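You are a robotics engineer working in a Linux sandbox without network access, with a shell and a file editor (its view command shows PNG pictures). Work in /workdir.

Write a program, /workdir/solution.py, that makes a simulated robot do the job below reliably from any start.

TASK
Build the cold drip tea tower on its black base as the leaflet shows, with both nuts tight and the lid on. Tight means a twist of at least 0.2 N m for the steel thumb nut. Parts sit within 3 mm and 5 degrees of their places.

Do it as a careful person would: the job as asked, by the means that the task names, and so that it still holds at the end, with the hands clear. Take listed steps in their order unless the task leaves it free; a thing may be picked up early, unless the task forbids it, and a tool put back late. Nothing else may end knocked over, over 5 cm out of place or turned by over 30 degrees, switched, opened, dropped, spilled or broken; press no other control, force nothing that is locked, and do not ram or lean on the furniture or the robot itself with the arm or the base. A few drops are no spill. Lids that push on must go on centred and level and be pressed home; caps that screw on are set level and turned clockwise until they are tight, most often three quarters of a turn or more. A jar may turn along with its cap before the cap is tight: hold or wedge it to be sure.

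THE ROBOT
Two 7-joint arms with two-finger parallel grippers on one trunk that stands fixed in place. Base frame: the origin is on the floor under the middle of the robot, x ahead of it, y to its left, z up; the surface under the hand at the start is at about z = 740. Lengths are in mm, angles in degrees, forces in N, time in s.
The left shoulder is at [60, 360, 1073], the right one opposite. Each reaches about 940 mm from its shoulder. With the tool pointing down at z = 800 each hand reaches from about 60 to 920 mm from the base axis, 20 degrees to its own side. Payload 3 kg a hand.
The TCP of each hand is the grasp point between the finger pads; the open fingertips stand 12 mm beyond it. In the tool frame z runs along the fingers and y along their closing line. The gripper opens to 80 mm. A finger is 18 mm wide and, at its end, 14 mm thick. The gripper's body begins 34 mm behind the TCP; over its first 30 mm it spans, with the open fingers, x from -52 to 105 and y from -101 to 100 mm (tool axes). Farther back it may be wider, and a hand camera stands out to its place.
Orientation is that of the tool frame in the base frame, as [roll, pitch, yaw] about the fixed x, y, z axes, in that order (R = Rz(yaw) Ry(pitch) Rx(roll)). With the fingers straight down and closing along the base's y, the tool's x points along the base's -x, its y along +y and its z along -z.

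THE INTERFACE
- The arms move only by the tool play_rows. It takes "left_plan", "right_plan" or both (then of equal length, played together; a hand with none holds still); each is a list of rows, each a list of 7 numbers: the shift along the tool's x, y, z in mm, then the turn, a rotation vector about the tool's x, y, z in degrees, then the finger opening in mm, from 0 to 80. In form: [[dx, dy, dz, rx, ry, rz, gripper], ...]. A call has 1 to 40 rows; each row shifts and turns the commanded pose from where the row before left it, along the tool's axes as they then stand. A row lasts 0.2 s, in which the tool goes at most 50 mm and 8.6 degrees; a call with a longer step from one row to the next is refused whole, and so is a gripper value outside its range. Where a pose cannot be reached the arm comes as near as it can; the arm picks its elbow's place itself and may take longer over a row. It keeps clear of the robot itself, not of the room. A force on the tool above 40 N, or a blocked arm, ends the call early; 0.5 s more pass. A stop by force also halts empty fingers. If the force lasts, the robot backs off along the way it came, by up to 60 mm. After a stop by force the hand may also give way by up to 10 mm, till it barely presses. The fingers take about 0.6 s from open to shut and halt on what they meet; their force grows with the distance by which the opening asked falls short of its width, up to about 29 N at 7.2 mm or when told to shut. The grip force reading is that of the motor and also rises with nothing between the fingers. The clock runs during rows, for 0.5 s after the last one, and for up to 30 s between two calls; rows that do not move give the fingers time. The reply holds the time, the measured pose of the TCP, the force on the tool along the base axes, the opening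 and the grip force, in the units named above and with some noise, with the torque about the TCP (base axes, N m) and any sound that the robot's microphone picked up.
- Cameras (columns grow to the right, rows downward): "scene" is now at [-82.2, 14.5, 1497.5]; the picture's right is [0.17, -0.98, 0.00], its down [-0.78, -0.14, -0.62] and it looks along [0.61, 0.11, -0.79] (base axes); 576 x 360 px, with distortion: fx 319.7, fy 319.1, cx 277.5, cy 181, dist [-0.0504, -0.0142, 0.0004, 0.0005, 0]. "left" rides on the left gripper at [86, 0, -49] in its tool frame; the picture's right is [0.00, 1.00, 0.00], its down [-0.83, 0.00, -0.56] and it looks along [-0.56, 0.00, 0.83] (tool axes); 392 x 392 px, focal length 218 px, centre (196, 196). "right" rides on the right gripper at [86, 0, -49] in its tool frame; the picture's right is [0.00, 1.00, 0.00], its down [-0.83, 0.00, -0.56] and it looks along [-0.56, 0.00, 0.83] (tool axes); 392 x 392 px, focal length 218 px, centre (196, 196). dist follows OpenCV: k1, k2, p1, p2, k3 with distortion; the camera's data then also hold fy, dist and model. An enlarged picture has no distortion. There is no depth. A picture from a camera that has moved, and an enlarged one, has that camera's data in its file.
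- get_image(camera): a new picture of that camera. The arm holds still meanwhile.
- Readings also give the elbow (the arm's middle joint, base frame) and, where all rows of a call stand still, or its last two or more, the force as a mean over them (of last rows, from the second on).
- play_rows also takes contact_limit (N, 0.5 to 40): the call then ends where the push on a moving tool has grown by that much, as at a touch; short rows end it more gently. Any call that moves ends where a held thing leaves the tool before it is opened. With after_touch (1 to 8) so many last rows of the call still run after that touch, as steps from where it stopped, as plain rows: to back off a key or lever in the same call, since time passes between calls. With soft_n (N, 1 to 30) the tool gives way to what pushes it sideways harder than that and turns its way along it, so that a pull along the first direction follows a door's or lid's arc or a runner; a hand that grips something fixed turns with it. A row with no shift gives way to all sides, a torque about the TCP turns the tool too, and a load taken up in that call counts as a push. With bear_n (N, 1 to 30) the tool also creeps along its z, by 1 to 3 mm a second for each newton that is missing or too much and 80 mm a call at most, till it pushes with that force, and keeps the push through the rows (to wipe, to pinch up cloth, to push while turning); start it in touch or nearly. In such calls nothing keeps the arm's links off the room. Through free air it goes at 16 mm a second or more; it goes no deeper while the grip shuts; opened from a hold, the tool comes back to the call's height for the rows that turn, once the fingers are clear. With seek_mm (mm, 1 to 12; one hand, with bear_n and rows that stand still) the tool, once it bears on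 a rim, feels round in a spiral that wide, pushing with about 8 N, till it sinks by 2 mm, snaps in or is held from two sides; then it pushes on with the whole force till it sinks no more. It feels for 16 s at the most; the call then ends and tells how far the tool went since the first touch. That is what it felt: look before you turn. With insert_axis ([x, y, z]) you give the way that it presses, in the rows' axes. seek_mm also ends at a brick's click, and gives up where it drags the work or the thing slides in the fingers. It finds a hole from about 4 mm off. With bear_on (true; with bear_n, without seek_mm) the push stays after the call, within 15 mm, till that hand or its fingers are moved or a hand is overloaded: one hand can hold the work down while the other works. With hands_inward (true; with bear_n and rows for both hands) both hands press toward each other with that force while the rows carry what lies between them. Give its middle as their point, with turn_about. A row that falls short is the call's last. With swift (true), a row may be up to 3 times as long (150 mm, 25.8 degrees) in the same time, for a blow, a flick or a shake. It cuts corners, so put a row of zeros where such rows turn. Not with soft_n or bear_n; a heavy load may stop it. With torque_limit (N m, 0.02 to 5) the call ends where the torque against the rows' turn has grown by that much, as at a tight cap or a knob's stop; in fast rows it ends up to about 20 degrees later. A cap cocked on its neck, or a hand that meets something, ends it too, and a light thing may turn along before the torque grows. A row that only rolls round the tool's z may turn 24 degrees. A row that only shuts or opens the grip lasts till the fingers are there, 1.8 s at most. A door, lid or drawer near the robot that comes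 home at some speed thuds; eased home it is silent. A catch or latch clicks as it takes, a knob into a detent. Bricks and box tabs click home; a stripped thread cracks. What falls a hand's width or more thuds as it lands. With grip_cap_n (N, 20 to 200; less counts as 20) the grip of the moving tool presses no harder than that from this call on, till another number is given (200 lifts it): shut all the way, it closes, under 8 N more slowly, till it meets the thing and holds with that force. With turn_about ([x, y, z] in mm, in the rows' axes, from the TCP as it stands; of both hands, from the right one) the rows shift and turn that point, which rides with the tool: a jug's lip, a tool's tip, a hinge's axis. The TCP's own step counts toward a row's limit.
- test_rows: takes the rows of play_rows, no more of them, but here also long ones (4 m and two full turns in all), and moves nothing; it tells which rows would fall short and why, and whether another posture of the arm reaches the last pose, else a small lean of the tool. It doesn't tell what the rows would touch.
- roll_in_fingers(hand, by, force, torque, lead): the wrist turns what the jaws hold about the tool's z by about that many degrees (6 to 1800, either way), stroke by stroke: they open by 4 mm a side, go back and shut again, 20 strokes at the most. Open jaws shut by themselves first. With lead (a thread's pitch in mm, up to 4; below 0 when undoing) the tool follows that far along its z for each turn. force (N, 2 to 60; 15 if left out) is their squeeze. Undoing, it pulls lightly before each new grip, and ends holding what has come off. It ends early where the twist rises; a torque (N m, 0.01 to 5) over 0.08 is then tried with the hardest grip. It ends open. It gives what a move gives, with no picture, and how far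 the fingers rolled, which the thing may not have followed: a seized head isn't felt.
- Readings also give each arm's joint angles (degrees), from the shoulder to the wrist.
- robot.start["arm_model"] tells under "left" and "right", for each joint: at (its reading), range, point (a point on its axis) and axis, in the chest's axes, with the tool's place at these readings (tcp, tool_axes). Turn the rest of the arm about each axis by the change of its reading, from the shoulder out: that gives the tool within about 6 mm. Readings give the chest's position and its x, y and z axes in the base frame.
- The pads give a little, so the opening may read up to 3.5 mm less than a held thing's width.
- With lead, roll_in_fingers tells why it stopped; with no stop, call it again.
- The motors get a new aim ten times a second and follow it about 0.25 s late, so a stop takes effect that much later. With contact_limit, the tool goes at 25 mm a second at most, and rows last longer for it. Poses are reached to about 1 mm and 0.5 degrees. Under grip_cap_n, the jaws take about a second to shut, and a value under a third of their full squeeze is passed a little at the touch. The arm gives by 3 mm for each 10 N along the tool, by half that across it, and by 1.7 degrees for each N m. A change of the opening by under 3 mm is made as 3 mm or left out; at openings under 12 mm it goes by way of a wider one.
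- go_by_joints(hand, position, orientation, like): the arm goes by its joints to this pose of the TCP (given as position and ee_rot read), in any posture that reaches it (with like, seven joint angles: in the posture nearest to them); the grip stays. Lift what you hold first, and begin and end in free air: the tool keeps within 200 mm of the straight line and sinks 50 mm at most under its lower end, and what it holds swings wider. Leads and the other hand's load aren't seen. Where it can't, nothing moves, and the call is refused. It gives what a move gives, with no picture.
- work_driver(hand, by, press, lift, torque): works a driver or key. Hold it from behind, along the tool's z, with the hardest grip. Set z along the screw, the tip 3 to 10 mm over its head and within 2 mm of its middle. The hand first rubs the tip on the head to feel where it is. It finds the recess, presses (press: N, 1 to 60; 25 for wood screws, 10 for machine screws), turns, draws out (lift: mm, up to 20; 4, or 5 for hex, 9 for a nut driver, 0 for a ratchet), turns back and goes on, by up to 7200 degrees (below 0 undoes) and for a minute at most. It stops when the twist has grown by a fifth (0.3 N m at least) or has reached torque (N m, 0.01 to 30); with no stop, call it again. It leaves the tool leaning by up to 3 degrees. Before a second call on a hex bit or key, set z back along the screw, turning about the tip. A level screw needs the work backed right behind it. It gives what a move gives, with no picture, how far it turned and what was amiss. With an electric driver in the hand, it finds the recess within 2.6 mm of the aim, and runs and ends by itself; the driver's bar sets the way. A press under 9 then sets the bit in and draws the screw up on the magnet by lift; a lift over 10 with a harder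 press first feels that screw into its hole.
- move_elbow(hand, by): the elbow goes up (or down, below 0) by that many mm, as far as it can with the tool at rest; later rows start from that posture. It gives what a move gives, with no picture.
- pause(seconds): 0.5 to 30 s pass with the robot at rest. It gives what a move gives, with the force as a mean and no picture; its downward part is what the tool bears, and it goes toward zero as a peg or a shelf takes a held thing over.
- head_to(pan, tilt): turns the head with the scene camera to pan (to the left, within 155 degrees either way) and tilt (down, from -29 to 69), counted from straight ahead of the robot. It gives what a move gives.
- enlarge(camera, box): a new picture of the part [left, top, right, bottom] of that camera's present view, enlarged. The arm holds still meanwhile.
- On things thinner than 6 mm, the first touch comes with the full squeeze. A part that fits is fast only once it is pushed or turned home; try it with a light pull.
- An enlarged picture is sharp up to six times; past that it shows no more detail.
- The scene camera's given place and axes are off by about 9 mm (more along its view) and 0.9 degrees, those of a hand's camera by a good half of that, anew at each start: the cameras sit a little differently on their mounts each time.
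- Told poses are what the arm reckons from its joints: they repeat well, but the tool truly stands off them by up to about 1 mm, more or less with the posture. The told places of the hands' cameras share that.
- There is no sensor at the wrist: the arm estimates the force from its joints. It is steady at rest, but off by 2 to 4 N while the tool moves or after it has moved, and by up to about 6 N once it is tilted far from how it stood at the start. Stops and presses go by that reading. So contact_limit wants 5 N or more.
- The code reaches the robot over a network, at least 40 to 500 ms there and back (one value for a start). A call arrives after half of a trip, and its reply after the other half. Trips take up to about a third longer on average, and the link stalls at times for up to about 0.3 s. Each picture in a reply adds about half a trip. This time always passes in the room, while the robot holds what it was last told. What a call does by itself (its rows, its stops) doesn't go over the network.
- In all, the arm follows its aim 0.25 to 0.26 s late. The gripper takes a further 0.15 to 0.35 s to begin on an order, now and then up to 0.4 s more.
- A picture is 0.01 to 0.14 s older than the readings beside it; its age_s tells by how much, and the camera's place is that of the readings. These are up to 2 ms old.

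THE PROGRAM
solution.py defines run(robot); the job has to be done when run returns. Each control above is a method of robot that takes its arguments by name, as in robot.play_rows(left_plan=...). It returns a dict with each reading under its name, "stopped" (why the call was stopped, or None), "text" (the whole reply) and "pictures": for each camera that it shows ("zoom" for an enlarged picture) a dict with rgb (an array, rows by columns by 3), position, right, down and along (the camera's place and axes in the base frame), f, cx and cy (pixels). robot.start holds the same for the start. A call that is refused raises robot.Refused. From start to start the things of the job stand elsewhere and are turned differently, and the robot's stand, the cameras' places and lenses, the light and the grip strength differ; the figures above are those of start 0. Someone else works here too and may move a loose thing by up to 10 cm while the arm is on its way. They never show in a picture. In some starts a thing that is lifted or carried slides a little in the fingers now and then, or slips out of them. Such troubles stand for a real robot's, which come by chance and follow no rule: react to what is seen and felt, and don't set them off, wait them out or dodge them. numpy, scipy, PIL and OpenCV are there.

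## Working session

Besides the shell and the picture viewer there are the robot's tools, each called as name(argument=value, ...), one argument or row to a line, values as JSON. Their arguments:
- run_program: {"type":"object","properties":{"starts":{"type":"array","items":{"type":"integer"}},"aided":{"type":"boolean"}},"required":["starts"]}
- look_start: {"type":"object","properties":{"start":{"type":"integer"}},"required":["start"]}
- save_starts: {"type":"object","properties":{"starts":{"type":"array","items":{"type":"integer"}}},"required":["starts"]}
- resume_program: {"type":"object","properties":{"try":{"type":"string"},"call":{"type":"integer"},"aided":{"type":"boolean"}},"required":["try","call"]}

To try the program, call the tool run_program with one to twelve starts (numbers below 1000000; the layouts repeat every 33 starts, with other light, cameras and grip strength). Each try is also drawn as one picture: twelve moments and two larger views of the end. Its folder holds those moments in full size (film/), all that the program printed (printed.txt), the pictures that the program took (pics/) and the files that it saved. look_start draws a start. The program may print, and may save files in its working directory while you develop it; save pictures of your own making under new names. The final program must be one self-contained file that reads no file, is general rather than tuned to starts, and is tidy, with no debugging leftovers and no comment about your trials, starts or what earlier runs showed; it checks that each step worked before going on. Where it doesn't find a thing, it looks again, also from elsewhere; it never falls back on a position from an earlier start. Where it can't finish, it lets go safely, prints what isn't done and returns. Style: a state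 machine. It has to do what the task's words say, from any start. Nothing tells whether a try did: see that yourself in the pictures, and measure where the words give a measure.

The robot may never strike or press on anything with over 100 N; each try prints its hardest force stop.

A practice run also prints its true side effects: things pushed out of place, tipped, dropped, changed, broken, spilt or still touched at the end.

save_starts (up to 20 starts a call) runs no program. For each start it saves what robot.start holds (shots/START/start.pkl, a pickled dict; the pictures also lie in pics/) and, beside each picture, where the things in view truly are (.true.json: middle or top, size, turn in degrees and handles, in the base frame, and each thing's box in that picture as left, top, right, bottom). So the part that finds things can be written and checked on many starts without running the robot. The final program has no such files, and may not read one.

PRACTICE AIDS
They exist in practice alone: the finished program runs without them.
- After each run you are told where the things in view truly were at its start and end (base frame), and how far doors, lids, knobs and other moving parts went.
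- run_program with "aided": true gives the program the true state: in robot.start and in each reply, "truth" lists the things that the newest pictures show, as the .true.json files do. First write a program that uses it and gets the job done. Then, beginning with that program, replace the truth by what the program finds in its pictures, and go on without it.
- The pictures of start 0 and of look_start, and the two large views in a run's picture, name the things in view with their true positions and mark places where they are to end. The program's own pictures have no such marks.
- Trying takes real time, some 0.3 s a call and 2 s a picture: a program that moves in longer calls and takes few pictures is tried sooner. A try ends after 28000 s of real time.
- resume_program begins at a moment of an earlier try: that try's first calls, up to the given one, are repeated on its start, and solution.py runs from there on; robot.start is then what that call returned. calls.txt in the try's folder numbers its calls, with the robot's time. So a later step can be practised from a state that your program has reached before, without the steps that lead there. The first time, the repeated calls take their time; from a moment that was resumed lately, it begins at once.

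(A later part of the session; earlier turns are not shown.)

```bash
cd /workdir; cat src/f_task.py; cat build.py; cat dev/hooks.py; cat dev/lg.sh; cat dev/lib.py
```

```text
# ---------------------------------------------------------------------------------------------
# The job
# ---------------------------------------------------------------------------------------------

class State(enum.Enum):
    PARK = "park"
    FIND_BASE = "find_base"
    CALIBRATE = "calibrate"
    SURVEY = "survey"
    CHOOSE = "choose"
    APPROACH = "approach"
    GRASP = "grasp"
    SET_DOWN = "set_down"
    CARRY = "carry"
    INSERT = "insert"
    TIGHTEN = "tighten"
    RELEASE = "release"
    CHECK = "check"
    RECOVER = "recover"
    FINISH = "finish"
    DONE = "done"


SAFE_HEIGHT = 1045.0        # the fingertips pass over the posts and the leaflet
CARRY_HEIGHT = 110.0        # a part's foot passes over the loose parts
GAP = 7.0                   # between a part and its support, for the last look
NUDGES = [(0, 0), (0, 0)] + [(r * np.cos(a), r * np.sin(a)) for r, n in ((0.9, 5), (1.8, 8))
                             for a in np.arange(n) * 4 * np.pi / (n + 1 - n % 2)]
QUARTERS = [(x, y, x + 200, y + 200) for x in (0, 192) for y in (0, 192)]
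# Where a hand looks at the table from: x, y outwards on its own side, z, yaw inwards, tilt.
VIEWPOINTS = ((470, 220, 1230, 0, -15), (680, 150, 1120, 0, -15), (380, 330, 1120, 60, -5),
              (640, 300, 1120, 110, -5), (420, 60, 1130, -50, -10))


class Builder:
    """The state machine: each state is a method that returns the next state."""

    def __init__(self, robot):
        self.robot, self.scene = robot, Scene()
        self.arms = [Arm(robot, "left"), Arm(robot, "right")]
        self.planner = Planner(self.scene, self.arms)
        self.steps = list(STEPS)    # those still to do
        self.troubles = Counter()
        self.arm = self.pick = self.relay = self.spin = None

    def run(self):
        state = State.PARK
        while state is not State.DONE:
            try:
                state = getattr(self, state.value)()
            except (Trouble, self.robot.Refused) as trouble:
                state = self.after(trouble, state)

    @property
    def step(self):
        return self.steps[0]

    def after(self, trouble, state):
        """The state that follows a trouble."""
        print(f"{self.step.part}, {state.value}: {trouble}")
        self.troubles[self.step.part] += 1
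        if self.troubles[self.step.part] > 2 or state is State.FINISH:
            return State.FINISH if state is not State.FINISH else State.DONE
        return state if state in (State.PARK, State.FIND_BASE, State.CALIBRATE) else State.RECOVER

    # ----- moving and looking

    def travel(self, arm, goal, floor=0.0):
        for other in self.arms:
            if other is not arm:
                self.stow(other)
        arm.travel(goal, self.planner.cloud(arm), floor)

    def stow(self, arm):
        home = tool_pose((330, 520 * np.sign(arm.chain.shoulder[1]), 1150), 0)
        if apart(arm.pose, home)[0] > 10:
            arm.travel(home, self.planner.cloud(arm), SAFE_HEIGHT)

    def held(self, view):
        return [Body(self.arm.load.shape, view.tool @ self.arm.load.pose)] if self.arm.load else []

    def look_at(self, *bodies):
        return self.arm.look(np.vstack([apply(body.pose, body.shape.corners) for body in bodies]))

    def measure_load(self, view):
        """Finds out how the part sits in the fingers."""
        fit = measure_held(view, self.arm.load)
        if fit.quality < 0.4:
            raise Trouble("the part is not seen in the fingers")
        self.arm.load = Body(self.arm.load.shape, fit.pose)

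    def locate(self, name, view, reach=12.0):
        """Measures a thing in the picture; if it has been moved, looks around for it."""
        if not (self.scene.confirm(name, [view], reach, self.held(view))
                or self.scene.find(name, [view], self.scene.places[name][:3, 3])):
            raise Trouble(f"the {name} is not where it was")

    def over_seat(self, height):
        """The tool pose that holds the part's foot at this height over its support's."""
        return self.scene.seat(self.step, height) @ self.spin @ inverse(self.arm.load.pose)

    def foot_height(self):
        return (inverse(self.scene.places[self.step.support]) @ self.arm.pose @ self.arm.load.pose)[2, 3]

    # ----- getting ready

    def park(self):
        for arm in self.arms:
            arm.rise(max(0.0, SAFE_HEIGHT + 20 - arm.pose[2, 3]))
        for arm in self.arms:
            self.stow(arm)
        return State.FIND_BASE

    def find_base(self):
        camera = Camera()
        for pan, tilt in ((0, 50), (20, 45), (-20, 55)):
            self.robot.head_to(pan=pan, tilt=tilt)
            view = View(self.robot.get_image(camera="scene")["pictures"]["scene"], camera)
            for fit in Chart([view], [], cell=4.0).candidates(SHAPES["base"], 1):
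                if fit.quality > 0.5:
                    self.scene.places["base"] = fit.pose
                    return State.CALIBRATE
        raise Trouble("the base is not seen")

    def calibrate(self):
        """Each hand's camera finds its own mount from pictures of the base."""
        for arm in self.arms:
            sightings, base = [], self.scene.places["base"]
            for pose in self.planner.views_of_base(arm):
                self.travel(arm, pose, SAFE_HEIGHT)
                if not sightings:
                    chart = Chart([arm.look()], [], base[:2, 3] - 280, base[:2, 3] + 280)
                    base = next((fit.pose for fit in chart.candidates(SHAPES["base"], 1)), base)
                fit, sighting = sight_base(arm.look(apply(base, ROUGH_BASE.corners * 1.15)), base, 25.0)
                if fit.quality > 0.6:
                    sightings.append(sighting)
                    base, miss = calibrate(arm.camera, sightings, base)
                    self.scene.places["base"] = base
            if len(sightings) < 4 or miss > 1.0:
                raise Trouble(f"the {arm.side} camera's pictures of the base do not agree")
        return State.SURVEY

    def survey(self):
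        """Looks over the table, from one place after another, till every thing is found."""
        views = []
        for number, (x, y, z, yaw, tilt) in enumerate(VIEWPOINTS):
            for arm in self.arms[::-1]:
                side = np.sign(arm.chain.shoulder[1])
                self.travel(arm, tool_pose((x, side * y, z), -side * yaw, tilt), SAFE_HEIGHT)
                views += [arm.look(box=box) for box in QUARTERS]
            if number == 0:
                self.scene.review(views)
            if "leaflet" not in self.scene.places:
                self.scene.find_leaflet(views)
            for name in SEARCH_ORDER:
                if name not in self.scene.places:
                    self.scene.find(name, views)
            self.scene.find_table(views)
            if len(self.scene.places) == len(SHAPES):
                break
        for name in ("leaflet", self.step.part):
            if name not in self.scene.places:
                raise Trouble(f"the {name} is not seen")
        return State.CHOOSE

    # ----- taking a part

    def choose(self):
        if self.step.part not in self.scene.places:
            return State.SURVEY
        self.pick, self.relay = self.planner.choose(self.step)
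        self.arm = self.pick.arm
        return State.APPROACH

    def approach(self):
        """Comes over the part and looks whether it is still there."""
        name, arm = self.step.part, self.arm
        planned = self.scene.places[name]
        arm.set_fingers(self.pick.grip.opening)
        self.travel(arm, shifted(self.pick.pose, HOVER * UP), TABLE + CARRY_HEIGHT + 12)
        self.locate(name, arm.look())
        distance, angle = apart(planned, self.scene.places[name])
        if distance > 10 or angle > 8 and SHAPES[name].symmetry == 180:
            return State.CHOOSE
        self.pick = self.pick._replace(pose=self.scene.places[name] @ inverse(planned) @ self.pick.pose)
        return State.GRASP

    def grasp(self):
        name, arm, goal = self.step.part, self.arm, self.pick.pose
        arm.go(shifted(goal, HOVER * UP))
        if arm.lower([(HOVER - 35, 5.0)]):
            raise Trouble("the hand met something over the part")
        for height in (35.0, 0.0):
            planned = self.scene.places[name]
            if not self.scene.confirm(name, [self.look_at(self.scene.body(name))], 4.0):
                raise Trouble("the part is not under the fingers")
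            goal = self.scene.places[name] @ inverse(planned) @ goal
            arm.steer(shifted(goal, height * UP), tolerance=0.7, tries=2)
            if height and arm.lower([(arm.pose[2, 3] - goal[2, 3], 2.5)]):
                raise Trouble("the fingers met something beside the part")
        if not arm.take(self.scene.body(name), self.pick.grip.width):
            raise Trouble("the fingers shut on nothing")
        del self.scene.places[name]
        arm.rise(HOVER)
        return State.SET_DOWN if self.relay else State.CARRY

    def set_down(self):
        """Puts the part on a free spot from which it can be taken for the tower."""
        name, arm = self.step.part, self.arm
        self.measure_load(self.look_at(Body(arm.load.shape, arm.pose @ arm.load.pose)))
        goal = self.planner.relay(self.step, arm, inverse(arm.load.pose), self.pick.grip.opening,
                                  self.planner.seaters(self.step))
        if goal is None:
            raise Trouble("there is no free spot for the part")
        self.travel(arm, shifted(goal, HOVER * UP), goal[2, 3] + CARRY_HEIGHT)
        spot = goal @ arm.load.pose
        self.measure_load(arm.look())
        arm.go(shifted(spot @ inverse(arm.load.pose), HOVER * UP))
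        arm.lower([(HOVER - 6, 5.0), (10, 1.0)])
        pose = arm.pose @ arm.load.pose
        if abs(pose[2, 3] - TABLE) > 5:
            raise Trouble("the part met something over the table")
        arm.let_go(self.pick.grip.opening)
        self.scene.put(name, frame((*pose[:2, 3], TABLE), bearing(pose[:3, 0])))
        arm.rise(HOVER)
        self.locate(name, arm.look())
        return State.CHOOSE

    # ----- putting it into the tower

    def carry(self):
        """Brings the part over the tower and measures both."""
        step, arm = self.step, self.arm
        seated, merit = self.planner.seating(arm, step, inverse(arm.load.pose), self.pick.grip.width + 6)
        if not np.isfinite(merit):
            return State.SET_DOWN
        self.spin = inverse(self.scene.seat(step)) @ seated @ arm.load.pose
        over = self.over_seat(self.scene.tower_top() + 25 - self.scene.places[step.support][2, 3])
        # A shelf is held aside, as it would hide the posts.
        aside = 3.5 * over[:3, 1] * arm.load.pose[1, 3] * (arm.load.shape.symmetry == 180)
        self.travel(arm, shifted(over, aside))
        view = arm.look()
        self.measure_load(view)
        self.locate(step.support, view)
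        return State.INSERT

    def insert(self):
        """Lowers the part into its place; where it catches, looks again and feels around."""
        step, arm = self.step, self.arm
        shelf = arm.load.shape.symmetry == 180
        high = max(step.entry + GAP, self.scene.tower_top() + 12 - self.scene.places[step.support][2, 3])
        arm.go(self.over_seat(high), 15.0)
        if arm.lower([(self.foot_height() - step.entry - GAP, 4.0)]):
            raise Trouble("the part met something over its place")
        for number, nudge in enumerate(NUDGES):
            if number < 2:
                self.aim_at_seat(shelf)
            arm.steer(shifted(self.over_seat(step.entry + (GAP - 4 if number else GAP - 3)), (*nudge, 0)),
                      arm.load.pose[:3, 3])
            if self.sink():
                return State.TIGHTEN if "nut" in step.part else State.RELEASE
            arm.rise(step.entry + (GAP if number == 0 else 3) - self.foot_height(), 6.0)
        raise Trouble("the part does not go in")

    def aim_at_seat(self, shelf):
        step, arm = self.step, self.arm
        load = Body(arm.load.shape, arm.pose @ arm.load.pose)
        view = self.look_at(load) if shelf else arm.look(np.vstack([
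            apply(load.pose, load.shape.corners * [1.3, 1.3, 0.8]),
            apply(self.scene.seat(step, step.entry), load.shape.corners * [1.3, 1.3, 0] - 8 * UP)]))
        self.measure_load(view)
        if not shelf:
            self.scene.adjust(step.support, [view], self.held(view))

    def sink(self):
        """Lowers the part till it touches, and tells whether it is in."""
        step, arm = self.step, self.arm
        height, depth = self.foot_height(), step.entry - step.seat
        short = 4.0 if step.part == "sieve" else -3.0
        if "nut" in step.part:
            arm.lower([(height - step.seat, 0.7)])
            return self.foot_height() < step.entry - 1.2
        arm.lower([(height - step.entry + 3, 0.8), (depth - 3 - max(short, 3), 3.0), (max(short, 3) - short, 0.7)])
        return self.foot_height() < step.seat + max(short, 0) + 2.0

    def tighten(self):
        arm = self.arm
        arm.load = None
        for _ in range(5):
            arm.call("roll_in_fingers", by=1800, force=15, torque=0.35, lead=1.25)
            if arm.reply["stopped"]:
                break
        arm.opening = arm.width
        return State.RELEASE

    def release(self):
        step, arm = self.step, self.arm
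        if step.part == "lid":
            arm.lower([(3.0, 0.4)], limit=10.0)
        arm.let_go(self.pick.grip.width + (6 if step.part != "sieve" else 16))
        self.scene.places[step.part] = self.scene.seat(step) @ self.spin
        self.scene.built.append(step.part)
        arm.rise(max(45.0, self.scene.tower_top() + 35 - arm.pose[2, 3]), 15.0)
        return State.CHECK

    def check(self):
        step = self.step
        seated = self.scene.body(step.part)
        fit = measure([self.look_at(seated)], seated, self.scene.bodies(step.part), 3.0, 2.0, height=3.0)
        if fit.quality < 0.4 or apart(fit.pose, seated.pose)[0] > 3:
            raise Trouble("the part is not seen in its place")
        self.scene.places[step.part] = pose_of((*fit.pose[:2, 3], seated.pose[2, 3]), fit.pose[:3, :3])
        print(f"The {step.part} is in place.")
        del self.steps[0]
        return State.CHOOSE if self.steps else State.FINISH

    # ----- after a trouble, and at the end

    def recover(self):
        """Backs off; a part that is still held is tried again, else the table is looked over anew."""
        arm, name = self.arm, self.step.part
        if arm is None:
            return State.SURVEY
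        if arm.load and arm.width < arm.load_width - 4:
            arm.load = None
        if arm.load:
            arm.rise(max(20.0, self.scene.tower_top() + 25 - (arm.pose @ arm.load.pose)[2, 3]), 10.0)
            return State.SET_DOWN if self.relay else State.CARRY
        arm.set_fingers(max(arm.opening, self.pick.grip.width + 6))
        arm.rise(HOVER, 15.0)
        if name in self.scene.built:
            self.scene.built.remove(name)
        self.scene.places.pop(name, None)
        return State.SURVEY

    def finish(self):
        for arm in self.arms:
            arm.let_go(min(80, arm.width + 8))
            arm.rise(max(0.0, SAFE_HEIGHT + 60 - arm.pose[2, 3]))
            self.stow(arm)
        print("Not done: " + ", ".join(step.part for step in self.steps) if self.steps else "The tower is built.")
        return State.DONE


def run(robot):
    Builder(robot).run()
"""python3 build.py [final] [quiet] [stop=state:part] [resume=runs/NNN_startS/sXXXX_state.pkl] [exp=file]"""
import sys,glob,pickle,re
opt=dict((a.split('=',1)+[1])[:2] for a in sys.argv[1:])
src='\n\n'.join(open(f).read().strip('\n')+'\n' for f in sorted(glob.glob('/workdir/src/*.py')))
if 'final' not in opt:
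    res=None
    if 'resume' in opt:
        d=pickle.load(open(opt['resume'],'rb')); n=int(re.search(r'start(\d+)',opt['resume']).group(1))
        s=pickle.load(open(f'/workdir/shots/{n%33}/start.pkl','rb')); s.pop('pictures'); d['start']=s; res=pickle.dumps(d)
    src+=f"\nVERBOSE={'quiet' not in opt}\nSTOP_AT={tuple(opt['stop'].replace('+',' ').split(':')) if 'stop' in opt else None}\nRESUME={res!r}\n"
    src+=open('/workdir/dev/hooks.py').read()
    if 'exp' in opt: src+=open(opt['exp']).read()
open('/workdir/solution.py','w').write(src); compile(src,'solution.py','exec'); print(len(src.split('\n')),'lines')


# ============================ development hooks (not part of the final program) ================
import pickle as _pickle, time as _time, traceback as _tb, os as _os
from PIL import Image as _Image
np.set_printoptions(precision=2, suppress=True, linewidth=220)
_NAMES={'tea tower base':'base','amber tea flask':'flask','green leaf glass':'green glass','blue water glass':'blue glass','dark lower shelf':'dark shelf','pale upper shelf':'pale shelf','leaf sieve':'sieve','wooden tower lid':'lid','steel thumb nut':'nut','tea tower leaflet':'leaflet'}
class _D: t=0; calls=0; pics=0; builder=None; log=[]; truth=[]; n=0; last=None
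_LOG=open('log.txt','w'); _print=print
def _p(*a): _print(f'[{_D.t:6.1f} c{_D.calls}]',*a,file=_LOG,flush=True)
def print(*a):
    _p('PRINT',*a)
    if 'in place.' not in str(a[0]): _print(*a)
class _Robot:
    def __init__(s,r): s._r=r; s.start=r.start; s.Refused=r.Refused
    def __getattr__(s,k):
        f=getattr(s._r,k)
        def g(**kw):
            try: res=f(**kw)
            except s._r.Refused as e:
                _p('REFUSED',k,e); raise
            _D.calls+=1; _D.t=res.get('t',_D.t)
            if k in('get_image','enlarge'):
                _D.pics+=1
                if 'truth' in res: _D.truth=res['truth']
                return res
            _D.last=res
            side=kw.get('hand') or ('left' if 'left_plan' in kw else 'right')
            extra=[l for l in res['text'].split('\n') if l and not l.startswith(('stopped','t:','left_','right_','chest','head','left joints','right joints','truth'))]
            if k!='head_to' and (VERBOSE or extra or res['stopped']):
                rows=kw.get(side+'_plan')
                _p('   ',k if not rows else f'rows{len(rows)}',side[0],res[side+'_position'],res[side+'_ee_rot'],'F',res[side+'_wrist_force'],'M',res[side+'_moment'],'w',res[side+'_gripper_width'],'j',[int(round(j)) for j in res[side+'_joint angles']],(res['stopped'] or '').replace('the force on the tool changed by as much as was asked','TOUCH').split('; the commanded')[0],[e for e in extra if e not in _D.log] or '')
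                _D.log=[e for e in extra if 'so far' in e]
            return res
        return g
def _pose(p): return f'{p[:3,3]} yaw {bearing(p[:3,0]):.2f} lean {lean(p):.2f}'
def _overlay(view,bodies,others,tag):
    im=cv2.resize(view.rgb,None,fx=2,fy=2,interpolation=cv2.INTER_CUBIC).copy()
    for b in bodies:
        pts,_=view.outline(b,others)
        for u,v in view.project(pts)*2: cv2.circle(im,(int(u*8-4),int(v*8-4)),6,(255,0,255),-1,cv2.LINE_AA,3)
    _D.n+=1; _Image.fromarray(im).save(f'o{_D.n:03d}_{tag.replace(" ","_")}.jpg',quality=85)
def _name(shape): return next((n for n,s in SHAPES.items() if s is shape),'?')
def _pack(v): return dict(rgb=v.rgb,told=v.told,focal=v.focal,centre=v.centre,nominal=v.nominal,mount=v.camera.mount,tints=list(v.camera.tints),tool=getattr(v,'tool',None),width=getattr(v,'width',80))
def _dump(kind,**kw):
    for k in ('views',):
        kw[k]=[_pack(v) for v in kw[k]]
    kw['places']=dict(_D.builder.scene.places); kw['built']=list(_D.builder.scene.built); kw['truth']=_D.truth
    _pickle.dump(kw,open(f'd{_D.n:03d}_{kind}.pkl','wb'))
def _true(name,pose):
    c=[t for t in _D.truth if _NAMES.get(t['name']) and _NAMES[t['name']] in name]
    if not c: return ''
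    mid=apply(pose,[0,0,SHAPES[name].corners[:,2].max()/2])
    t=min(c,key=lambda t:length(np.array(t['centre'])-mid))
    return f"| truth-est {np.array(t['centre'])-mid} yaw {t['yaw']} tilt {t.get('tilt')}"
def _wrap(owner,name,after):
    f=getattr(owner,name) if not isinstance(owner,dict) else owner[name]
    def g(*a,**k):
        r=f(*a,**k); after(r,*a,**k); return r
    if isinstance(owner,dict): owner[name]=g
    else: setattr(owner,name,g)
_G=globals()
def _a_look(r,arm,*a,**k): r.width=arm.width
_wrap(Arm,'look',_a_look)
def _a_held(r,view,load):
    n=_name(load.shape); d=r.pose@inverse(load.pose)
    _p('  held',n,f'q {r.quality:.2f} foot {r.pose[:3,3]} moved {r.pose[:3,3]-load.pose[:3,3]} turn {rotation_vector(d[:3,:3])}',_true(n,view.tool@r.pose))
    _overlay(view,[Body(load.shape,view.tool@r.pose)],[],'held_'+n); _dump('held',views=[view],name=n,prior=load.pose,fit=tuple(r))
_wrap(_G,'measure_held',_a_held)
def _a_measure(r,views,body,others,*a,**k):
    n=_name(body.shape)
    if len(views)==1:
        _p('  measure',n,f'q {r.quality:.2f} col {colour_match(views,Body(body.shape,r.pose),others):.2f}',_pose(r.pose),'moved',r.pose[:3,3]-body.pose[:3,3],_true(n,r.pose))
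        _overlay(views[0],[Body(body.shape,r.pose)],others,'measure_'+n); _dump('measure',views=views,name=n,prior=body.pose,fit=tuple(r),others=[(_name(o.shape),o.pose) for o in others])
_wrap(_G,'measure',_a_measure)
_adjust=Scene.adjust
def _adj(s,name,views,held):
    old=s.places[name]; _adjust(s,name,views,held); new=s.places[name]
    _p('  adjust',name,_pose(new),'moved',new[:3,3]-old[:3,3]); _overlay(views[0],[s.body(name)],s.bodies(name)+held,'adjust_'+name)
Scene.adjust=_adj
def _a_find(r,s,name,views,*a,**k):
    _p('  find',name,r,_pose(s.places[name]) if r else '',_true(name,s.places[name]) if r else '')
_wrap(Scene,'find',_a_find)
def _a_table(r,s,views):
    _D.n+=1; _dump('survey',views=views)
    if 'leaflet' in s.places: _p('  leaflet',_pose(s.places['leaflet']),_true('leaflet',s.places['leaflet']))
_wrap(Scene,'find_table',_a_table)
def _a_cal(r,camera,sightings,base): _p('  calibrate',len(sightings),_pose(r[0]),f'miss {r[1]:.2f}',camera.mount[:3,3],rotation_vector(camera.mount[:3,:3]))
_wrap(_G,'calibrate',_a_cal)
def _a_sight(r,view,*a):
    if r[0].quality<0.75: _p('  sight_base q',round(r[0].quality,2)); _overlay(view,[Body(SHAPES['base'],r[0].pose)],[],'sight')
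_wrap(_G,'sight_base',_a_sight)
def _a_choose(r,pl,step):
    pick=r[0]; gaps,ease=pick.arm.room(pick.pose[None],pl.cloud(pick.arm,step.part),pick.grip.opening)
    _p('  choose',step.part,pick.arm.side,'relay' if r[1] else 'direct',f'w {pick.grip.width:.0f} tilt {180-lean(pick.pose):.0f} gap {gaps[0]:.0f} ease {ease[0]:.0f}',pick.pose[:3,3])
_wrap(Planner,'choose',_a_choose)
def _a_sink(r,b): _p('  sink',r,f'foot {b.foot_height():.1f} entry {b.step.entry} seat {b.step.seat}', 'off',(inverse(b.scene.seat(b.step))@b.arm.pose@b.arm.load.pose)[:2,3],'F',b.arm.reply[b.arm.side+'_wrist_force'])
_wrap(Builder,'sink',_a_sink)
def _state(name):
    f=getattr(Builder,name)
    def g(b):
        _p('STATE',name,b.steps[0].part if b.steps else '',f'cpu {_time.process_time():.0f} pics {_D.pics}')
        if name in('carry','insert','tighten','choose','release','recover'): _save(b,name)
        if (name,b.steps[0].part if b.steps else '')==STOP_AT: raise SystemExit
        return f(b)
    setattr(Builder,name,g)
def _save(b,state):
    d=dict(state=state,places=b.scene.places,built=b.scene.built,table=b.scene.table,steps=[tuple(s) for s in b.steps],relay=b.relay,spin=b.spin,arm=b.arm and b.arm.side,
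      pick=b.pick and (tuple(b.pick.grip),b.pick.pose),
      arms=[dict(aim=a.aim,opening=a.opening,load=a.load and (_name(a.load.shape),a.load.pose),load_width=a.load_width,mount=a.camera.mount,offsets=a.camera.offsets,tints=a.camera.tints) for a in b.arms])
    _pickle.dump(d,open(f's{_D.calls:04d}_{state}.pkl','wb'))
def _restore(b,d):
    b.scene.places,b.scene.built,b.scene.table=d['places'],d['built'],d['table']
    b.steps=[s for s in STEPS if s.part in [t[0] for t in d['steps']]]; b.relay=d['relay']; b.spin=d['spin']
    for a,e in zip(b.arms,d['arms']):
        a.aim,a.opening,a.load_width=e['aim'],e['opening'],e['load_width']; a.load=e['load'] and Body(SHAPES[e['load'][0]],e['load'][1])
        a.camera.mount,a.camera.offsets,a.camera.tints=e['mount'],e['offsets'],e['tints']
        if a.side==d['arm']: b.arm=a
    if d['pick']: b.pick=Pick(b.arm,Grip(*d['pick'][0]),d['pick'][1],0)
    return State(d['state'])
for _s in State:
    if _s is not State.DONE: _state(_s.value)
def run(robot):
    r=_Robot(robot)
    if RESUME:
        d=_pickle.loads(RESUME); st=dict(d['start']); st.update({k:v for k,v in robot.start.items() if k!='arm_model'})
        if 'left_position' not in robot.start: st.update(r.pause(seconds=0.5))
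        r.start=st
    b=_D.builder=Builder(r)
    try:
        if RESUME:
            first=_restore(b,d); b.park=lambda: first
        if 'experiment' in _G: experiment(b)
        else: b.run()
    except SystemExit: pass
    except Exception: _tb.print_exc(file=__import__('sys').stdout)
    _p('END',f'cpu {_time.process_time():.0f} pics {_D.pics}'); _print(_D.log)
#!/bin/bash
# lg.sh run_dir [from-pattern] [n]: compact log
sed -e 's/; the commanded pose now.*//' -e 's/stopped in row \([0-9]*\) ([a-z]* hand): the force on the tool changed by as much as was asked/TOUCH@\1/' $(ls $1/log.txt 2>/dev/null || echo $1/printed.txt) | cut -c1-${W:-210}
import pickle,json,time,sys,glob,os
_src=''.join(open(f).read()+'\n' for f in sorted(glob.glob('/workdir/src/*.py')))
open('/tmp/_lib_src.py','w').write(_src)
exec(compile(_src,'/tmp/_lib_src.py','exec'))
np.set_printoptions(precision=2,suppress=True,linewidth=200)
NAMES={'tea tower base':'base','amber tea flask':'flask','green leaf glass':'green glass','blue water glass':'blue glass','dark lower shelf':'dark shelf','pale upper shelf':'pale shelf','leaf sieve':'sieve','wooden tower lid':'lid','steel thumb nut':'first nut','tea tower leaflet':'leaflet'}
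def truth_of(things):
    T={}
    for t in things:
        n=NAMES.get(t['name'])
        if n is None: continue
        if n in T: n='second nut'
        T[n]=frame([*t['centre'][:2],t['centre'][2]-t['size'][2]/2],t['yaw'])
    return T
def shot(i):
    s=pickle.load(open(f'/workdir/shots/{i%33}/start.pkl','rb'))
    return s,truth_of(json.load(open(f'/workdir/shots/{i%33}/pics/000_scene.true.json'))['things'])
def overlay(view, bodies, others=(), scale=2, colours=((255,0,255),(0,255,255),(255,255,0),(255,0,0))):
    im=cv2.resize(view.rgb,None,fx=scale,fy=scale,interpolation=cv2.INTER_CUBIC).copy()
    for k,b in enumerate(bodies):
        pts,_=view.outline(b,[o for o in list(others)+list(bodies) if o is not b])
        for u,v in view.project(pts)*scale:
            cv2.circle(im,(int(u*8-4),int(v*8-4)),6,colours[k%len(colours)],-1,cv2.LINE_AA,3)
    return im
def sheet(images,out,cols=3,size=520):
    from PIL import Image
    rows=(len(images)+cols-1)//cols
    W=Image.new('RGB',(cols*size,rows*size))
    for k,im in enumerate(images):
        im=Image.fromarray(im); s=size/max(im.size); im=im.resize((int(im.width*s),int(im.height*s)),Image.LANCZOS)
        W.paste(im,((k%cols)*size,(k//cols)*size))
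    W.save(out)
def topview(places,extra=(),title=''):
    im=np.full((700,700,3),255,np.uint8)
    def px(p): return np.stack([350-(p[...,1]-50)*0.7,700-(p[...,0]-100)*0.7],-1)
    for n,p in places.items():
        for h in SHAPES[n].hulls:
            cv2.polylines(im,[cv2.convexHull(px(apply(p,h)).astype(np.int32))],True,(0,0,0),1)
        cv2.putText(im,n,tuple(px(p[:3,3]).astype(int).tolist()),0,0.45,(200,0,0),1)
    for b in extra:
        for h in b.shape.hulls:
            cv2.polylines(im,[cv2.convexHull(px(apply(b.pose,h)).astype(np.int32))],True,(0,0,255),1)
    for y in (360,-360): cv2.circle(im,tuple(px(np.array([60,y])).astype(int).tolist()),int(800*0.7),(0,160,0),1)
    cv2.putText(im,title,(5,20),0,0.7,(0,0,0),2)
    return im
def unpack(d):
    cam=Camera(); cam.mount=d['mount']; cam.tints=list(d['tints'])
    t=d['told']; v=View(dict(rgb=d['rgb'],right=t[:3,0],down=t[:3,1],along=t[:3,2],position=t[:3,3],f=d['focal'][0],cx=d['centre'][0],cy=d['centre'][1]),cam)
    v.nominal=d['nominal']; v.pose=v.nominal@cam.mount; v.eye=v.pose[:3,3]; v.tool=d['tool']
    v.riders=[Body(s,inverse(CAMERA_MOUNT)) for s in (HOUSING,finger_shape(round(d['width'])))]
    return v
def load(f):
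    d=pickle.load(open(f,'rb')); d['views']=[unpack(v) for v in d['views']]; return d
```

```bash
cd /workdir; ls runs; ls runs/011_start2 | head -30; ls runs/011_start2 | wc -l; du -sh runs; df -h . | tail -1
```

```text
003_start20
004_start0
005_start0
006_start0
007_start1
008_start0
009_start16
010_start0
010_start16
010_start3
011_start0
011_start1
011_start10
011_start11
011_start12
011_start2
011_start4
011_start5
011_start6
011_start7
011_start8
011_start9
calls.txt
d002_survey.pkl
d003_measure.pkl
d004_measure.pkl
d005_measure.pkl
d006_held.pkl
d007_held.pkl
d008_measure.pkl
d009_measure.pkl
d010_measure.pkl
d011_measure.pkl
d012_held.pkl
d013_measure.pkl
d014_held.pkl
d016_measure.pkl
d017_measure.pkl
d018_measure.pkl
d019_measure.pkl
d020_held.pkl
d021_measure.pkl
d022_held.pkl
d023_measure.pkl
d024_measure.pkl
d025_measure.pkl
d026_measure.pkl
d027_held.pkl
d028_held.pkl
d029_measure.pkl
d030_measure.pkl
d031_measure.pkl
121
2.2G	runs
/dev/vda        252G  3.6G   78G   5% /
```

```bash
cd /workdir; for s in 2 11; do W=230 dev/lg.sh runs/011_start$s | awk '/STATE carry sieve/,/STATE recover/' | head -40; echo; done
```

```text
[ 409.3 c166] STATE carry sieve cpu 39 pics 56
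[ 417.0 c167]     rows34 l [590.7, 15.7, 1048.0] [179.8, -0.2, 52.1] F [-0.8, 1.3, -1.0] M [-0.18, 0.08, 0.0] w 13.0 j3 102.7  
[ 417.0 c168]   held sieve q 0.86 foot [-0.39  0.12 59.59] moved [-0.07 -0.33 -0.26] turn [-0.01 -0.39 -0.  ] | truth-est [1.16 1.74 0.43] yaw -22.0 tilt 0
[ 417.0 c168]   measure green glass q 0.73 col 0.71 [591.33  14.64 835.07] yaw -97.66 lean 0.04 moved [-0.21 -0.15 -0.26] | truth-est [-0.33  0.33  0.93] yaw 50.0 tilt 0
[ 417.0 c168] STATE insert sieve cpu 39 pics 57
[ 418.9 c169]     rows3 l [590.3, 14.8, 1035.2] [-179.9, -0.6, 52.1] F [-0.3, -0.3, 0.9] M [-0.06, 0.0, 0.2] w 13.0 j3 103.6  
[ 422.8 c170]     rows15 l [591.0, 15.2, 977.6] [-179.9, -0.6, 52.1] F [-1.5, -1.4, 0.7] M [0.1, -0.11, 0.01] w 13.0 j3 108.2  
[ 422.8 c171]   held sieve q 0.89 foot [-0.33  0.16 59.63] moved [0.07 0.04 0.04] turn [-0.11 -0.13 -0.  ] | truth-est [0.75 1.49 1.05] yaw -22.0 tilt 1
[ 422.8 c171]   adjust green glass [591.48  14.87 835.46] yaw -97.66 lean 0.04 moved [0.14 0.23 0.38]
[ 424.5 c172]     rows2 l [591.0, 15.4, 975.5] [-179.9, -0.6, 52.1] F [-1.1, -1.3, 0.0] M [0.1, -0.13, 0.04] w 13.0 j3 108.4  
[ 425.7 c173]     rows2 l [591.2, 13.9, 975.2] [179.8, -0.8, 52.5] F [-0.1, -1.7, -0.7] M [0.19, 0.06, -0.04] w 13.0 j3 108.3  
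[ 426.9 c174]     rows2 l [591.3, 14.2, 975.2] [179.8, -0.7, 52.5] F [0.3, -1.6, -0.3] M [0.2, 0.04, -0.07] w 13.0 j3 108.3  
[ 428.1 c175]     rows2 l [591.4, 15.4, 975.1] [-179.8, -0.4, 52.5] F [-0.8, 0.1, 1.0] M [0.08, -0.06, -0.08] w 13.0 j3 108.5  
[ 433.8 c176]     rows24 l [591.0, 15.4, 924.1] [-179.8, -0.4, 52.5] F [-1.1, -2.2, 1.4] M [0.23, -0.05, 0.1] w 13.0 j3 112.3  
[ 433.8 c176]   sink True foot 29.0 entry 76.0 seat 26.0 off [-0.55 -0.54] F [-1.1, -2.2, 1.4]
[ 433.8 c176] STATE release sieve cpu 39 pics 58
[ 435.2 c177]     rows1 l [591.0, 15.5, 924.4] [-179.8, -0.4, 52.0] F [-1.8, 0.2, 1.3] M [-0.04, -0.07, -0.07] w 29.8 j3 112.3  
[ 437.8 c178]     rows9 l [590.5, 16.2, 997.7] [-179.8, -0.4, 52.0] F [0.6, 0.6, -0.4] M [0.1, 0.13, 0.04] w 29.9 j3 106.4  
[ 437.8 c178] STATE check sieve cpu 39 pics 58
[ 437.8 c179]   measure sieve q 0.92 col 0.00 [592.95  12.64 863.24] yaw -137.66 lean 0.04 moved [ 1.48 -2.24  1.78] | truth-est [ 0.05  0.34 -0.24] yaw -21.0 tilt 0
sieve, check: the part is not seen in its place
[ 437.8 c179] STATE recover sieve cpu 39 pics 59

[ 343.4 c147] STATE carry sieve cpu 29 pics 50
[ 349.6 c148]     rows27 l [495.4, 152.3, 1048.3] [-179.5, -0.1, 81.3] F [-0.5, -1.4, 0.4] M [0.14, -0.32, 0.11] w 12.7 j3 69.7  
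[ 349.6 c149]   held sieve q 0.80 foot [ 0.34  0.13 59.15] moved [ 0.25 -0.   -0.66] turn [ 0.17 -0.6   0.  ] | truth-est [0.56 1.87 0.55] yaw 126.0 tilt 1
[ 349.6 c149]   measure green glass q 0.76 col 0.63 [494.76 152.81 834.92] yaw -38.68 lean 0.03 moved [ 0.18 -0.22 -0.21] | truth-est [0.25 0.2  1.08] yaw -56.0 tilt 0
[ 349.6 c149] STATE insert sieve cpu 30 pics 51
[ 351.2 c150]     rows3 l [495.1, 152.0, 1034.5] [-179.9, -0.7, 81.4] F [0.4, -0.1, 0.6] M [0.02, -0.04, 0.04] w 12.7 j3 71.6  
[ 355.0 c151]     rows15 l [494.6, 152.1, 977.3] [-179.9, -0.7, 81.4] F [1.5, -1.3, 1.4] M [0.05, -0.06, 0.03] w 12.7 j3 81.9  
[ 355.0 c152]   held sieve q 0.91 foot [ 0.4   0.14 59.16] moved [0.06 0.01 0.  ] turn [0.08 0.09 0.  ] | truth-est [0.75 1.65 0.66] yaw 126.0 tilt 1
[ 355.0 c152]   adjust green glass [494.69 152.62 835.32] yaw -38.68 lean 0.03 moved [-0.07 -0.19  0.39]
[ 356.6 c153]     rows2 l [494.9, 152.2, 975.3] [-179.9, -0.7, 80.8] F [1.8, -0.8, 2.0] M [-0.03, -0.17, 0.09] w 12.7 j3 82.4  
[ 357.7 c154]     rows2 l [494.5, 151.6, 974.5] [-179.9, -0.2, 80.8] F [0.8, -0.4, 1.6] M [-0.08, -0.23, 0.03] w 12.7 j3 82.3  
[ 358.8 c155]     rows2 l [494.4, 151.6, 974.4] [-179.9, -0.2, 81.4] F [0.4, -0.3, 1.5] M [-0.05, -0.15, 0.01] w 12.7 j3 82.3  
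[ 359.9 c156]     rows2 l [494.4, 151.5, 974.3] [-179.9, -0.7, 81.3] F [0.5, -1.4, 1.5] M [0.05, -0.11, -0.11] w 12.7 j3 82.6  
[ 365.4 c157]     rows24 l [494.6, 152.1, 924.1] [-179.9, -0.7, 81.4] F [1.8, -1.3, 1.4] M [0.15, 0.05, -0.08] w 12.7 j3 96.5  
[ 365.4 c157]   sink True foot 29.6 entry 76.0 seat 26.0 off [-0.27  0.54] F [1.8, -1.3, 1.4]
[ 365.4 c157] STATE release sieve cpu 30 pics 52
[ 366.7 c158]     rows1 l [494.5, 152.1, 924.3] [179.7, -0.8, 81.4] F [2.8, -0.2, 2.8] M [0.04, 0.06, 0.01] w 29.4 j3 96.2  
[ 369.3 c159]     rows9 l [494.8, 151.9, 997.7] [179.6, -0.8, 81.4] F [2.7, -0.3, 1.0] M [-0.02, 0.07, -0.14] w 29.8 j3 77.2  
[ 369.3 c159] STATE check sieve cpu 30 pics 52
[ 369.3 c160]   measure sieve q 0.92 col 0.00 [492.26 152.89 863.3 ] yaw -98.68 lean 0.03 moved [-2.43  0.29  1.98] | truth-est [-0.25  0.12 -0.3 ] yaw 127.0 tilt 0
sieve, check: the part is not seen in its place
[ 369.3 c160] STATE recover sieve cpu 30 pics 53
```

```bash
cd /workdir; for s in 1 2 4 6 10 11 12; do echo start $s; W=230 dev/lg.sh runs/011_start$s | grep -E "(measure|held) sieve|rows1 .* w 1[23]" | cut -c1-200; done
```

```text
start 1
[ 468.9 c201]   measure sieve q 0.82 col 0.86 [ 401.25 -182.93  741.26] yaw 0.00 lean 0.01 moved [ 0.22 -2.09  0.19] | truth-est [-0.25 -0.07 -1.26] yaw -70.0 tilt 0
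[ 473.1 c204]   measure sieve q 0.94 col 0.89 [ 402.19 -182.79  739.87] yaw 0.00 lean 0.06 moved [ 0.94  0.14 -1.39] | truth-est [-1.16 -0.22  0.13] yaw -70.0 tilt 0
[ 478.1 c207]   measure sieve q 0.95 col 0.74 [ 402.45 -182.73  739.65] yaw 0.00 lean 0.09 moved [ 0.26  0.06 -0.22] | truth-est [-1.41 -0.27  0.35] yaw -70.0 tilt 0
[ 479.6 c208]     rows1 l [402.0, -182.4, 800.7] [179.9, 0.4, -179.8] F [-0.7, 0.6, 2.1] M [0.17, 0.02, 0.09] w 12.6 j3 48.4  
[ 489.5 c211]   held sieve q 0.83 foot [ 0.04  0.37 61.3 ] moved [0.06 0.81 0.26] turn [-0.31 -0.46  0.  ] | truth-est [0.19 0.55 0.18] yaw 143.0 tilt 0
[ 494.7 c214]   held sieve q 0.92 foot [-0.07  0.33 61.42] moved [-0.1  -0.04  0.12] turn [0.09 0.02 0.  ] | truth-est [0.31 1.33 0.38] yaw 143.0 tilt 0
[ 508.9 c222]   measure sieve q 0.91 col 0.00 [552.36  49.54 862.48] yaw -143.20 lean 0.00 moved [0.73 0.87 0.59] | truth-est [-0.36  0.46  0.52] yaw 142.0 tilt 0
[ 590.8 c254]     rows1 l [559.5, -162.1, 754.3] [179.9, 0.2, 179.9] F [-0.5, -0.2, 1.6] M [0.21, -0.03, -0.03] w 12.6 j3 38.9  
start 2
[ 393.2 c157]   measure sieve q 0.81 col 0.91 [374.44 264.4  740.07] yaw 0.00 lean 0.01 moved [ 0.94 -0.25 -0.04] | truth-est [-0.43  0.6  -0.07] yaw 117.0 tilt 0
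[ 398.0 c160]   measure sieve q 0.89 col 0.88 [374.73 264.73 739.53] yaw -0.00 lean 0.03 moved [ 0.3   0.32 -0.54] | truth-est [-0.72  0.28  0.47] yaw 117.0 tilt 0
[ 403.5 c163]   measure sieve q 0.93 col 0.72 [375.64 264.77 738.85] yaw -0.00 lean 0.05 moved [ 0.9   0.05 -0.68] | truth-est [-1.61  0.24  1.15] yaw 117.0 tilt 0
[ 407.1 c165]     rows1 l [375.5, 264.3, 798.7] [-180.0, -0.1, -170.0] F [-0.8, -1.0, 0.8] M [0.0, 0.04, 0.09] w 12.5 j3 102.9  
[ 417.0 c168]   held sieve q 0.86 foot [-0.39  0.12 59.59] moved [-0.07 -0.33 -0.26] turn [-0.01 -0.39 -0.  ] | truth-est [1.16 1.74 0.43] yaw -22.0 tilt 0
[ 422.8 c171]   held sieve q 0.89 foot [-0.33  0.16 59.63] moved [0.07 0.04 0.04] turn [-0.11 -0.13 -0.  ] | truth-est [0.75 1.49 1.05] yaw -22.0 tilt 1
[ 437.8 c179]   measure sieve q 0.92 col 0.00 [592.95  12.64 863.24] yaw -137.66 lean 0.04 moved [ 1.48 -2.24  1.78] | truth-est [ 0.05  0.34 -0.24] yaw -21.0 tilt 0
start 4
[ 355.0 c163]   measure sieve q 0.79 col 0.88 [656.77 -32.89 740.31] yaw -0.00 lean 0.01 moved [-0.03  0.59  0.  ] | truth-est [-0.76 -0.11 -0.31] yaw 118.0 tilt 0
[ 359.0 c166]   measure sieve q 0.89 col 0.91 [657.03 -32.87 739.53] yaw 0.00 lean 0.05 moved [ 0.27  0.01 -0.78] | truth-est [-1.01 -0.12  0.47] yaw 118.0 tilt 0
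[ 363.8 c169]   measure sieve q 0.92 col 0.67 [658.01 -33.07 739.35] yaw -0.00 lean 0.07 moved [ 0.98 -0.2  -0.18] | truth-est [-1.97  0.08  0.65] yaw 118.0 tilt 0
[ 366.3 c171]     rows1 l [657.4, -32.8, 799.1] [179.8, 0.2, -179.9] F [-0.6, -0.8, -0.2] M [0.36, -0.11, 0.0] w 13.0 j3 32.7  
[ 372.8 c174]   held sieve q 0.72 foot [-0.01  0.24 62.81] moved [0.39 0.72 3.06] turn [-0.14 -0.59 -0.01] | truth-est [-1.15 -0.99  0.26] yaw 137.0 tilt 0
[ 377.9 c177]   held sieve q 0.92 foot [ 0.15  0.12 63.1 ] moved [ 0.16 -0.11  0.28] turn [0.26 0.59 0.  ] | truth-est [-1.47 -0.36  0.37] yaw 137.0 tilt 1
[ 391.1 c185]   measure sieve q 0.88 col 0.00 [456.64 155.46 862.9 ] yaw 14.61 lean 0.02 moved [-0.7   0.1   1.23] | truth-est [ 0.36 -0.46  0.1 ] yaw 138.0 tilt 0
[ 449.4 c214]     rows1 l [606.1, -52.2, 754.4] [179.6, 0.1, -149.9] F [-0.5, -0.3, 1.2] M [0.34, -0.2, 0.14] w 12.5 j3 24.5  
start 6
[ 551.6 c220]   measure sieve q 0.70 col 0.89 [ 446.79 -109.53  741.82] yaw 0.00 lean 0.01 moved [-0.41 -0.62 -0.36] | truth-est [ 0.22  0.53 -1.82] yaw 80.0 tilt 0
[ 555.9 c223]   measure sieve q 0.85 col 0.86 [ 447.81 -109.77  739.92] yaw -0.00 lean 0.03 moved [ 1.02 -0.23 -1.9 ] | truth-est [-0.79  0.76  0.08] yaw 80.0 tilt 0
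[ 559.9 c225]   measure sieve q 0.95 col 0.57 [ 448.34 -109.53  739.12] yaw -0.00 lean 0.06 moved [ 0.53  0.24 -0.8 ] | truth-est [-1.31  0.53  0.88] yaw 80.0 tilt 0
[ 561.4 c226]     rows1 l [448.3, -109.5, 799.6] [179.7, 0.3, -179.9] F [-1.5, 1.1, -0.7] M [0.05, -0.12, 0.06] w 12.9 j3 112.3  ['hardest press of base, trunk or arm so far: 41 N', 'stops so far: 1']
[ 574.4 c230]   held sieve q 0.81 foot [ 0.16 -0.24 60.14] moved [-0.12  0.11 -0.34] turn [-0.12 -0.59 -0.  ] | truth-est [ 1.54 -0.38  0.92] yaw -126.0 tilt 0
[ 579.8 c233]   held sieve q 0.92 foot [ 0.23 -0.31 60.28] moved [ 0.06 -0.07  0.14] turn [0.14 0.24 0.  ] | truth-est [ 1.01 -0.17  0.49] yaw -126.0 tilt 1
[ 590.4 c238]   measure sieve q 0.98 col 0.00 [449.22 105.23 863.13] yaw 154.03 lean 0.01 moved [ 1.41 -0.92  1.35] | truth-est [-0.23  0.77 -0.13] yaw -126.0 tilt 0
[ 609.4 c248]     rows1 l [705.1, 31.8, 754.9] [-179.7, 0.0, 85.9] F [-2.0, 0.3, -1.4] M [0.1, -0.25, 0.01] w 12.6 j3 28.5  ['hardest press of base, trunk or arm so far: 41 N', 'stops so far: 1']
start 10
[ 452.1 c174]   measure sieve q 0.80 col 0.90 [434.8  387.65 740.05] yaw -0.00 lean 0.01 moved [-0.32 -1.05  0.04] | truth-est [ 0.2  -0.65 -0.05] yaw 127.0 tilt 0
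[ 457.0 c177]   measure sieve q 0.90 col 0.91 [435.26 388.58 738.76] yaw -0.00 lean 0.05 moved [ 0.45  0.92 -1.29] | truth-est [-0.24 -1.56  1.24] yaw 127.0 tilt 0
[ 463.7 c181]   measure sieve q 0.89 col 0.79 [435.44 389.   738.34] yaw -0.00 lean 0.06 moved [ 0.18  0.42 -0.42] | truth-est [-0.42 -1.97  1.66] yaw 127.0 tilt 0
[ 465.7 c182]     rows1 l [435.5, 388.5, 799.2] [-179.9, 0.0, -129.9] F [-1.1, 0.6, 1.1] M [-0.15, 0.04, 0.08] w 13.0 j3 137.1  
[ 480.3 c186]   held sieve q 0.83 foot [-0.04  0.44 60.25] moved [ 0.3  -0.03 -0.61] turn [-0.08 -0.57 -0.  ] | truth-est [0.93 0.19 0.98] yaw -96.0 tilt 0
[ 486.2 c189]   held sieve q 0.90 foot [ 0.1   0.4  60.32] moved [ 0.14 -0.04  0.07] turn [0.03 0.19 0.  ] | truth-est [0.85 0.35 0.83] yaw -96.0 tilt 0
[ 501.7 c197]   measure sieve q 0.91 col 0.00 [477.74 140.17 862.37] yaw 137.24 lean 0.05 moved [ 1.54 -0.07  1.16] | truth-est [ 0.27 -0.15  0.63] yaw -95.0 tilt 0
[ 522.5 c208]     rows1 l [720.8, 99.1, 754.6] [179.9, -0.1, 86.0] F [-0.8, 0.2, 0.4] M [-0.1, 0.12, 0.16] w 12.7 j3 51.7  
[ 537.0 c213]     rows1 l [491.8, 125.7, 984.5] [-179.3, 0.3, -132.9] F [-0.3, -0.5, 0.1] M [0.07, 0.26, 0.18] w 12.7 j3 113.6  
start 11
[ 329.0 c138]   measure sieve q 0.80 col 0.92 [421.75  -4.   740.5 ] yaw 0.00 lean 0.01 moved [ 0.03 -0.09  0.04] | truth-est [ 0.25  0.   -0.5 ] yaw -136.0 tilt 0
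[ 333.4 c141]   measure sieve q 0.91 col 0.92 [422.51  -4.12 739.54] yaw 0.00 lean 0.04 moved [ 0.76 -0.11 -0.96] | truth-est [-0.49  0.12  0.46] yaw -136.0 tilt 0
[ 337.4 c143]   measure sieve q 0.95 col 0.69 [423.12  -3.97 738.89] yaw -0.00 lean 0.07 moved [ 0.61  0.15 -0.65] | truth-est [-1.08 -0.02  1.11] yaw -136.0 tilt 0
[ 341.2 c146]     rows1 l [423.1, -3.9, 798.7] [-179.8, 0.1, 179.8] F [1.5, 1.0, 2.1] M [-0.1, -0.11, 0.1] w 12.7 j3 109.7  
[ 349.6 c149]   held sieve q 0.80 foot [ 0.34  0.13 59.15] moved [ 0.25 -0.   -0.66] turn [ 0.17 -0.6   0.  ] | truth-est [0.56 1.87 0.55] yaw 126.0 tilt 1
[ 355.0 c152]   held sieve q 0.91 foot [ 0.4   0.14 59.16] moved [0.06 0.01 0.  ] turn [0.08 0.09 0.  ] | truth-est [0.75 1.65 0.66] yaw 126.0 tilt 1
[ 369.3 c160]   measure sieve q 0.92 col 0.00 [492.26 152.89 863.3 ] yaw -98.68 lean 0.03 moved [-2.43  0.29  1.98] | truth-est [-0.25  0.12 -0.3 ] yaw 127.0 tilt 0
start 12
[ 476.4 c192]   measure sieve q 0.84 col 0.92 [646.59 168.91 740.97] yaw -0.00 lean 0.01 moved [-0.09  0.51  0.07] | truth-est [ 1.41  0.09 -0.97] yaw -129.0 tilt 0
[ 481.1 c195]   measure sieve q 0.89 col 0.95 [646.55 169.64 739.54] yaw -0.00 lean 0.05 moved [-0.04  0.73 -1.43] | truth-est [ 1.44 -0.62  0.46] yaw -129.0 tilt 0
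[ 485.5 c197]   measure sieve q 0.90 col 0.94 [646.42 170.14 739.58] yaw 0.00 lean 0.09 moved [-0.14  0.49  0.05] | truth-est [ 1.57 -1.09  0.42] yaw -129.0 tilt 0
[ 487.5 c198]     rows1 r [646.9, 169.6, 800.4] [180.0, 0.1, -80.0] F [1.3, -1.1, 1.4] M [0.12, -0.01, 0.25] w 12.7 j3 29.9  ['stops so far: 1']
[ 493.7 c201]   held sieve q 0.80 foot [-0.04  0.39 60.52] moved [ 0.46  0.01 -0.29] turn [-0.2  -0.39 -0.  ] | truth-est [ 1.39 -0.3  -0.1 ] yaw -144.0 tilt 0
[ 499.4 c204]   held sieve q 0.91 foot [-0.22  0.26 60.6 ] moved [-0.18 -0.13  0.08] turn [ 0.15 -0.09  0.  ] | truth-est [ 1.34 -0.91  0.06] yaw -144.0 tilt 0
[ 510.8 c209]   measure sieve q 0.98 col 0.00 [561.81  11.49 862.87] yaw -15.12 lean 0.04 moved [-0.11 -1.42  1.19] | truth-est [ 1.18 -0.5   0.13] yaw -144.0 tilt 0
[ 595.7 c244]     rows1 l [408.2, -157.0, 754.4] [-180.0, -0.1, 149.7] F [-0.8, 1.1, 1.3] M [-0.19, -0.21, 0.01] w 12.5 j3 36.1  ['stops so far: 1']
```

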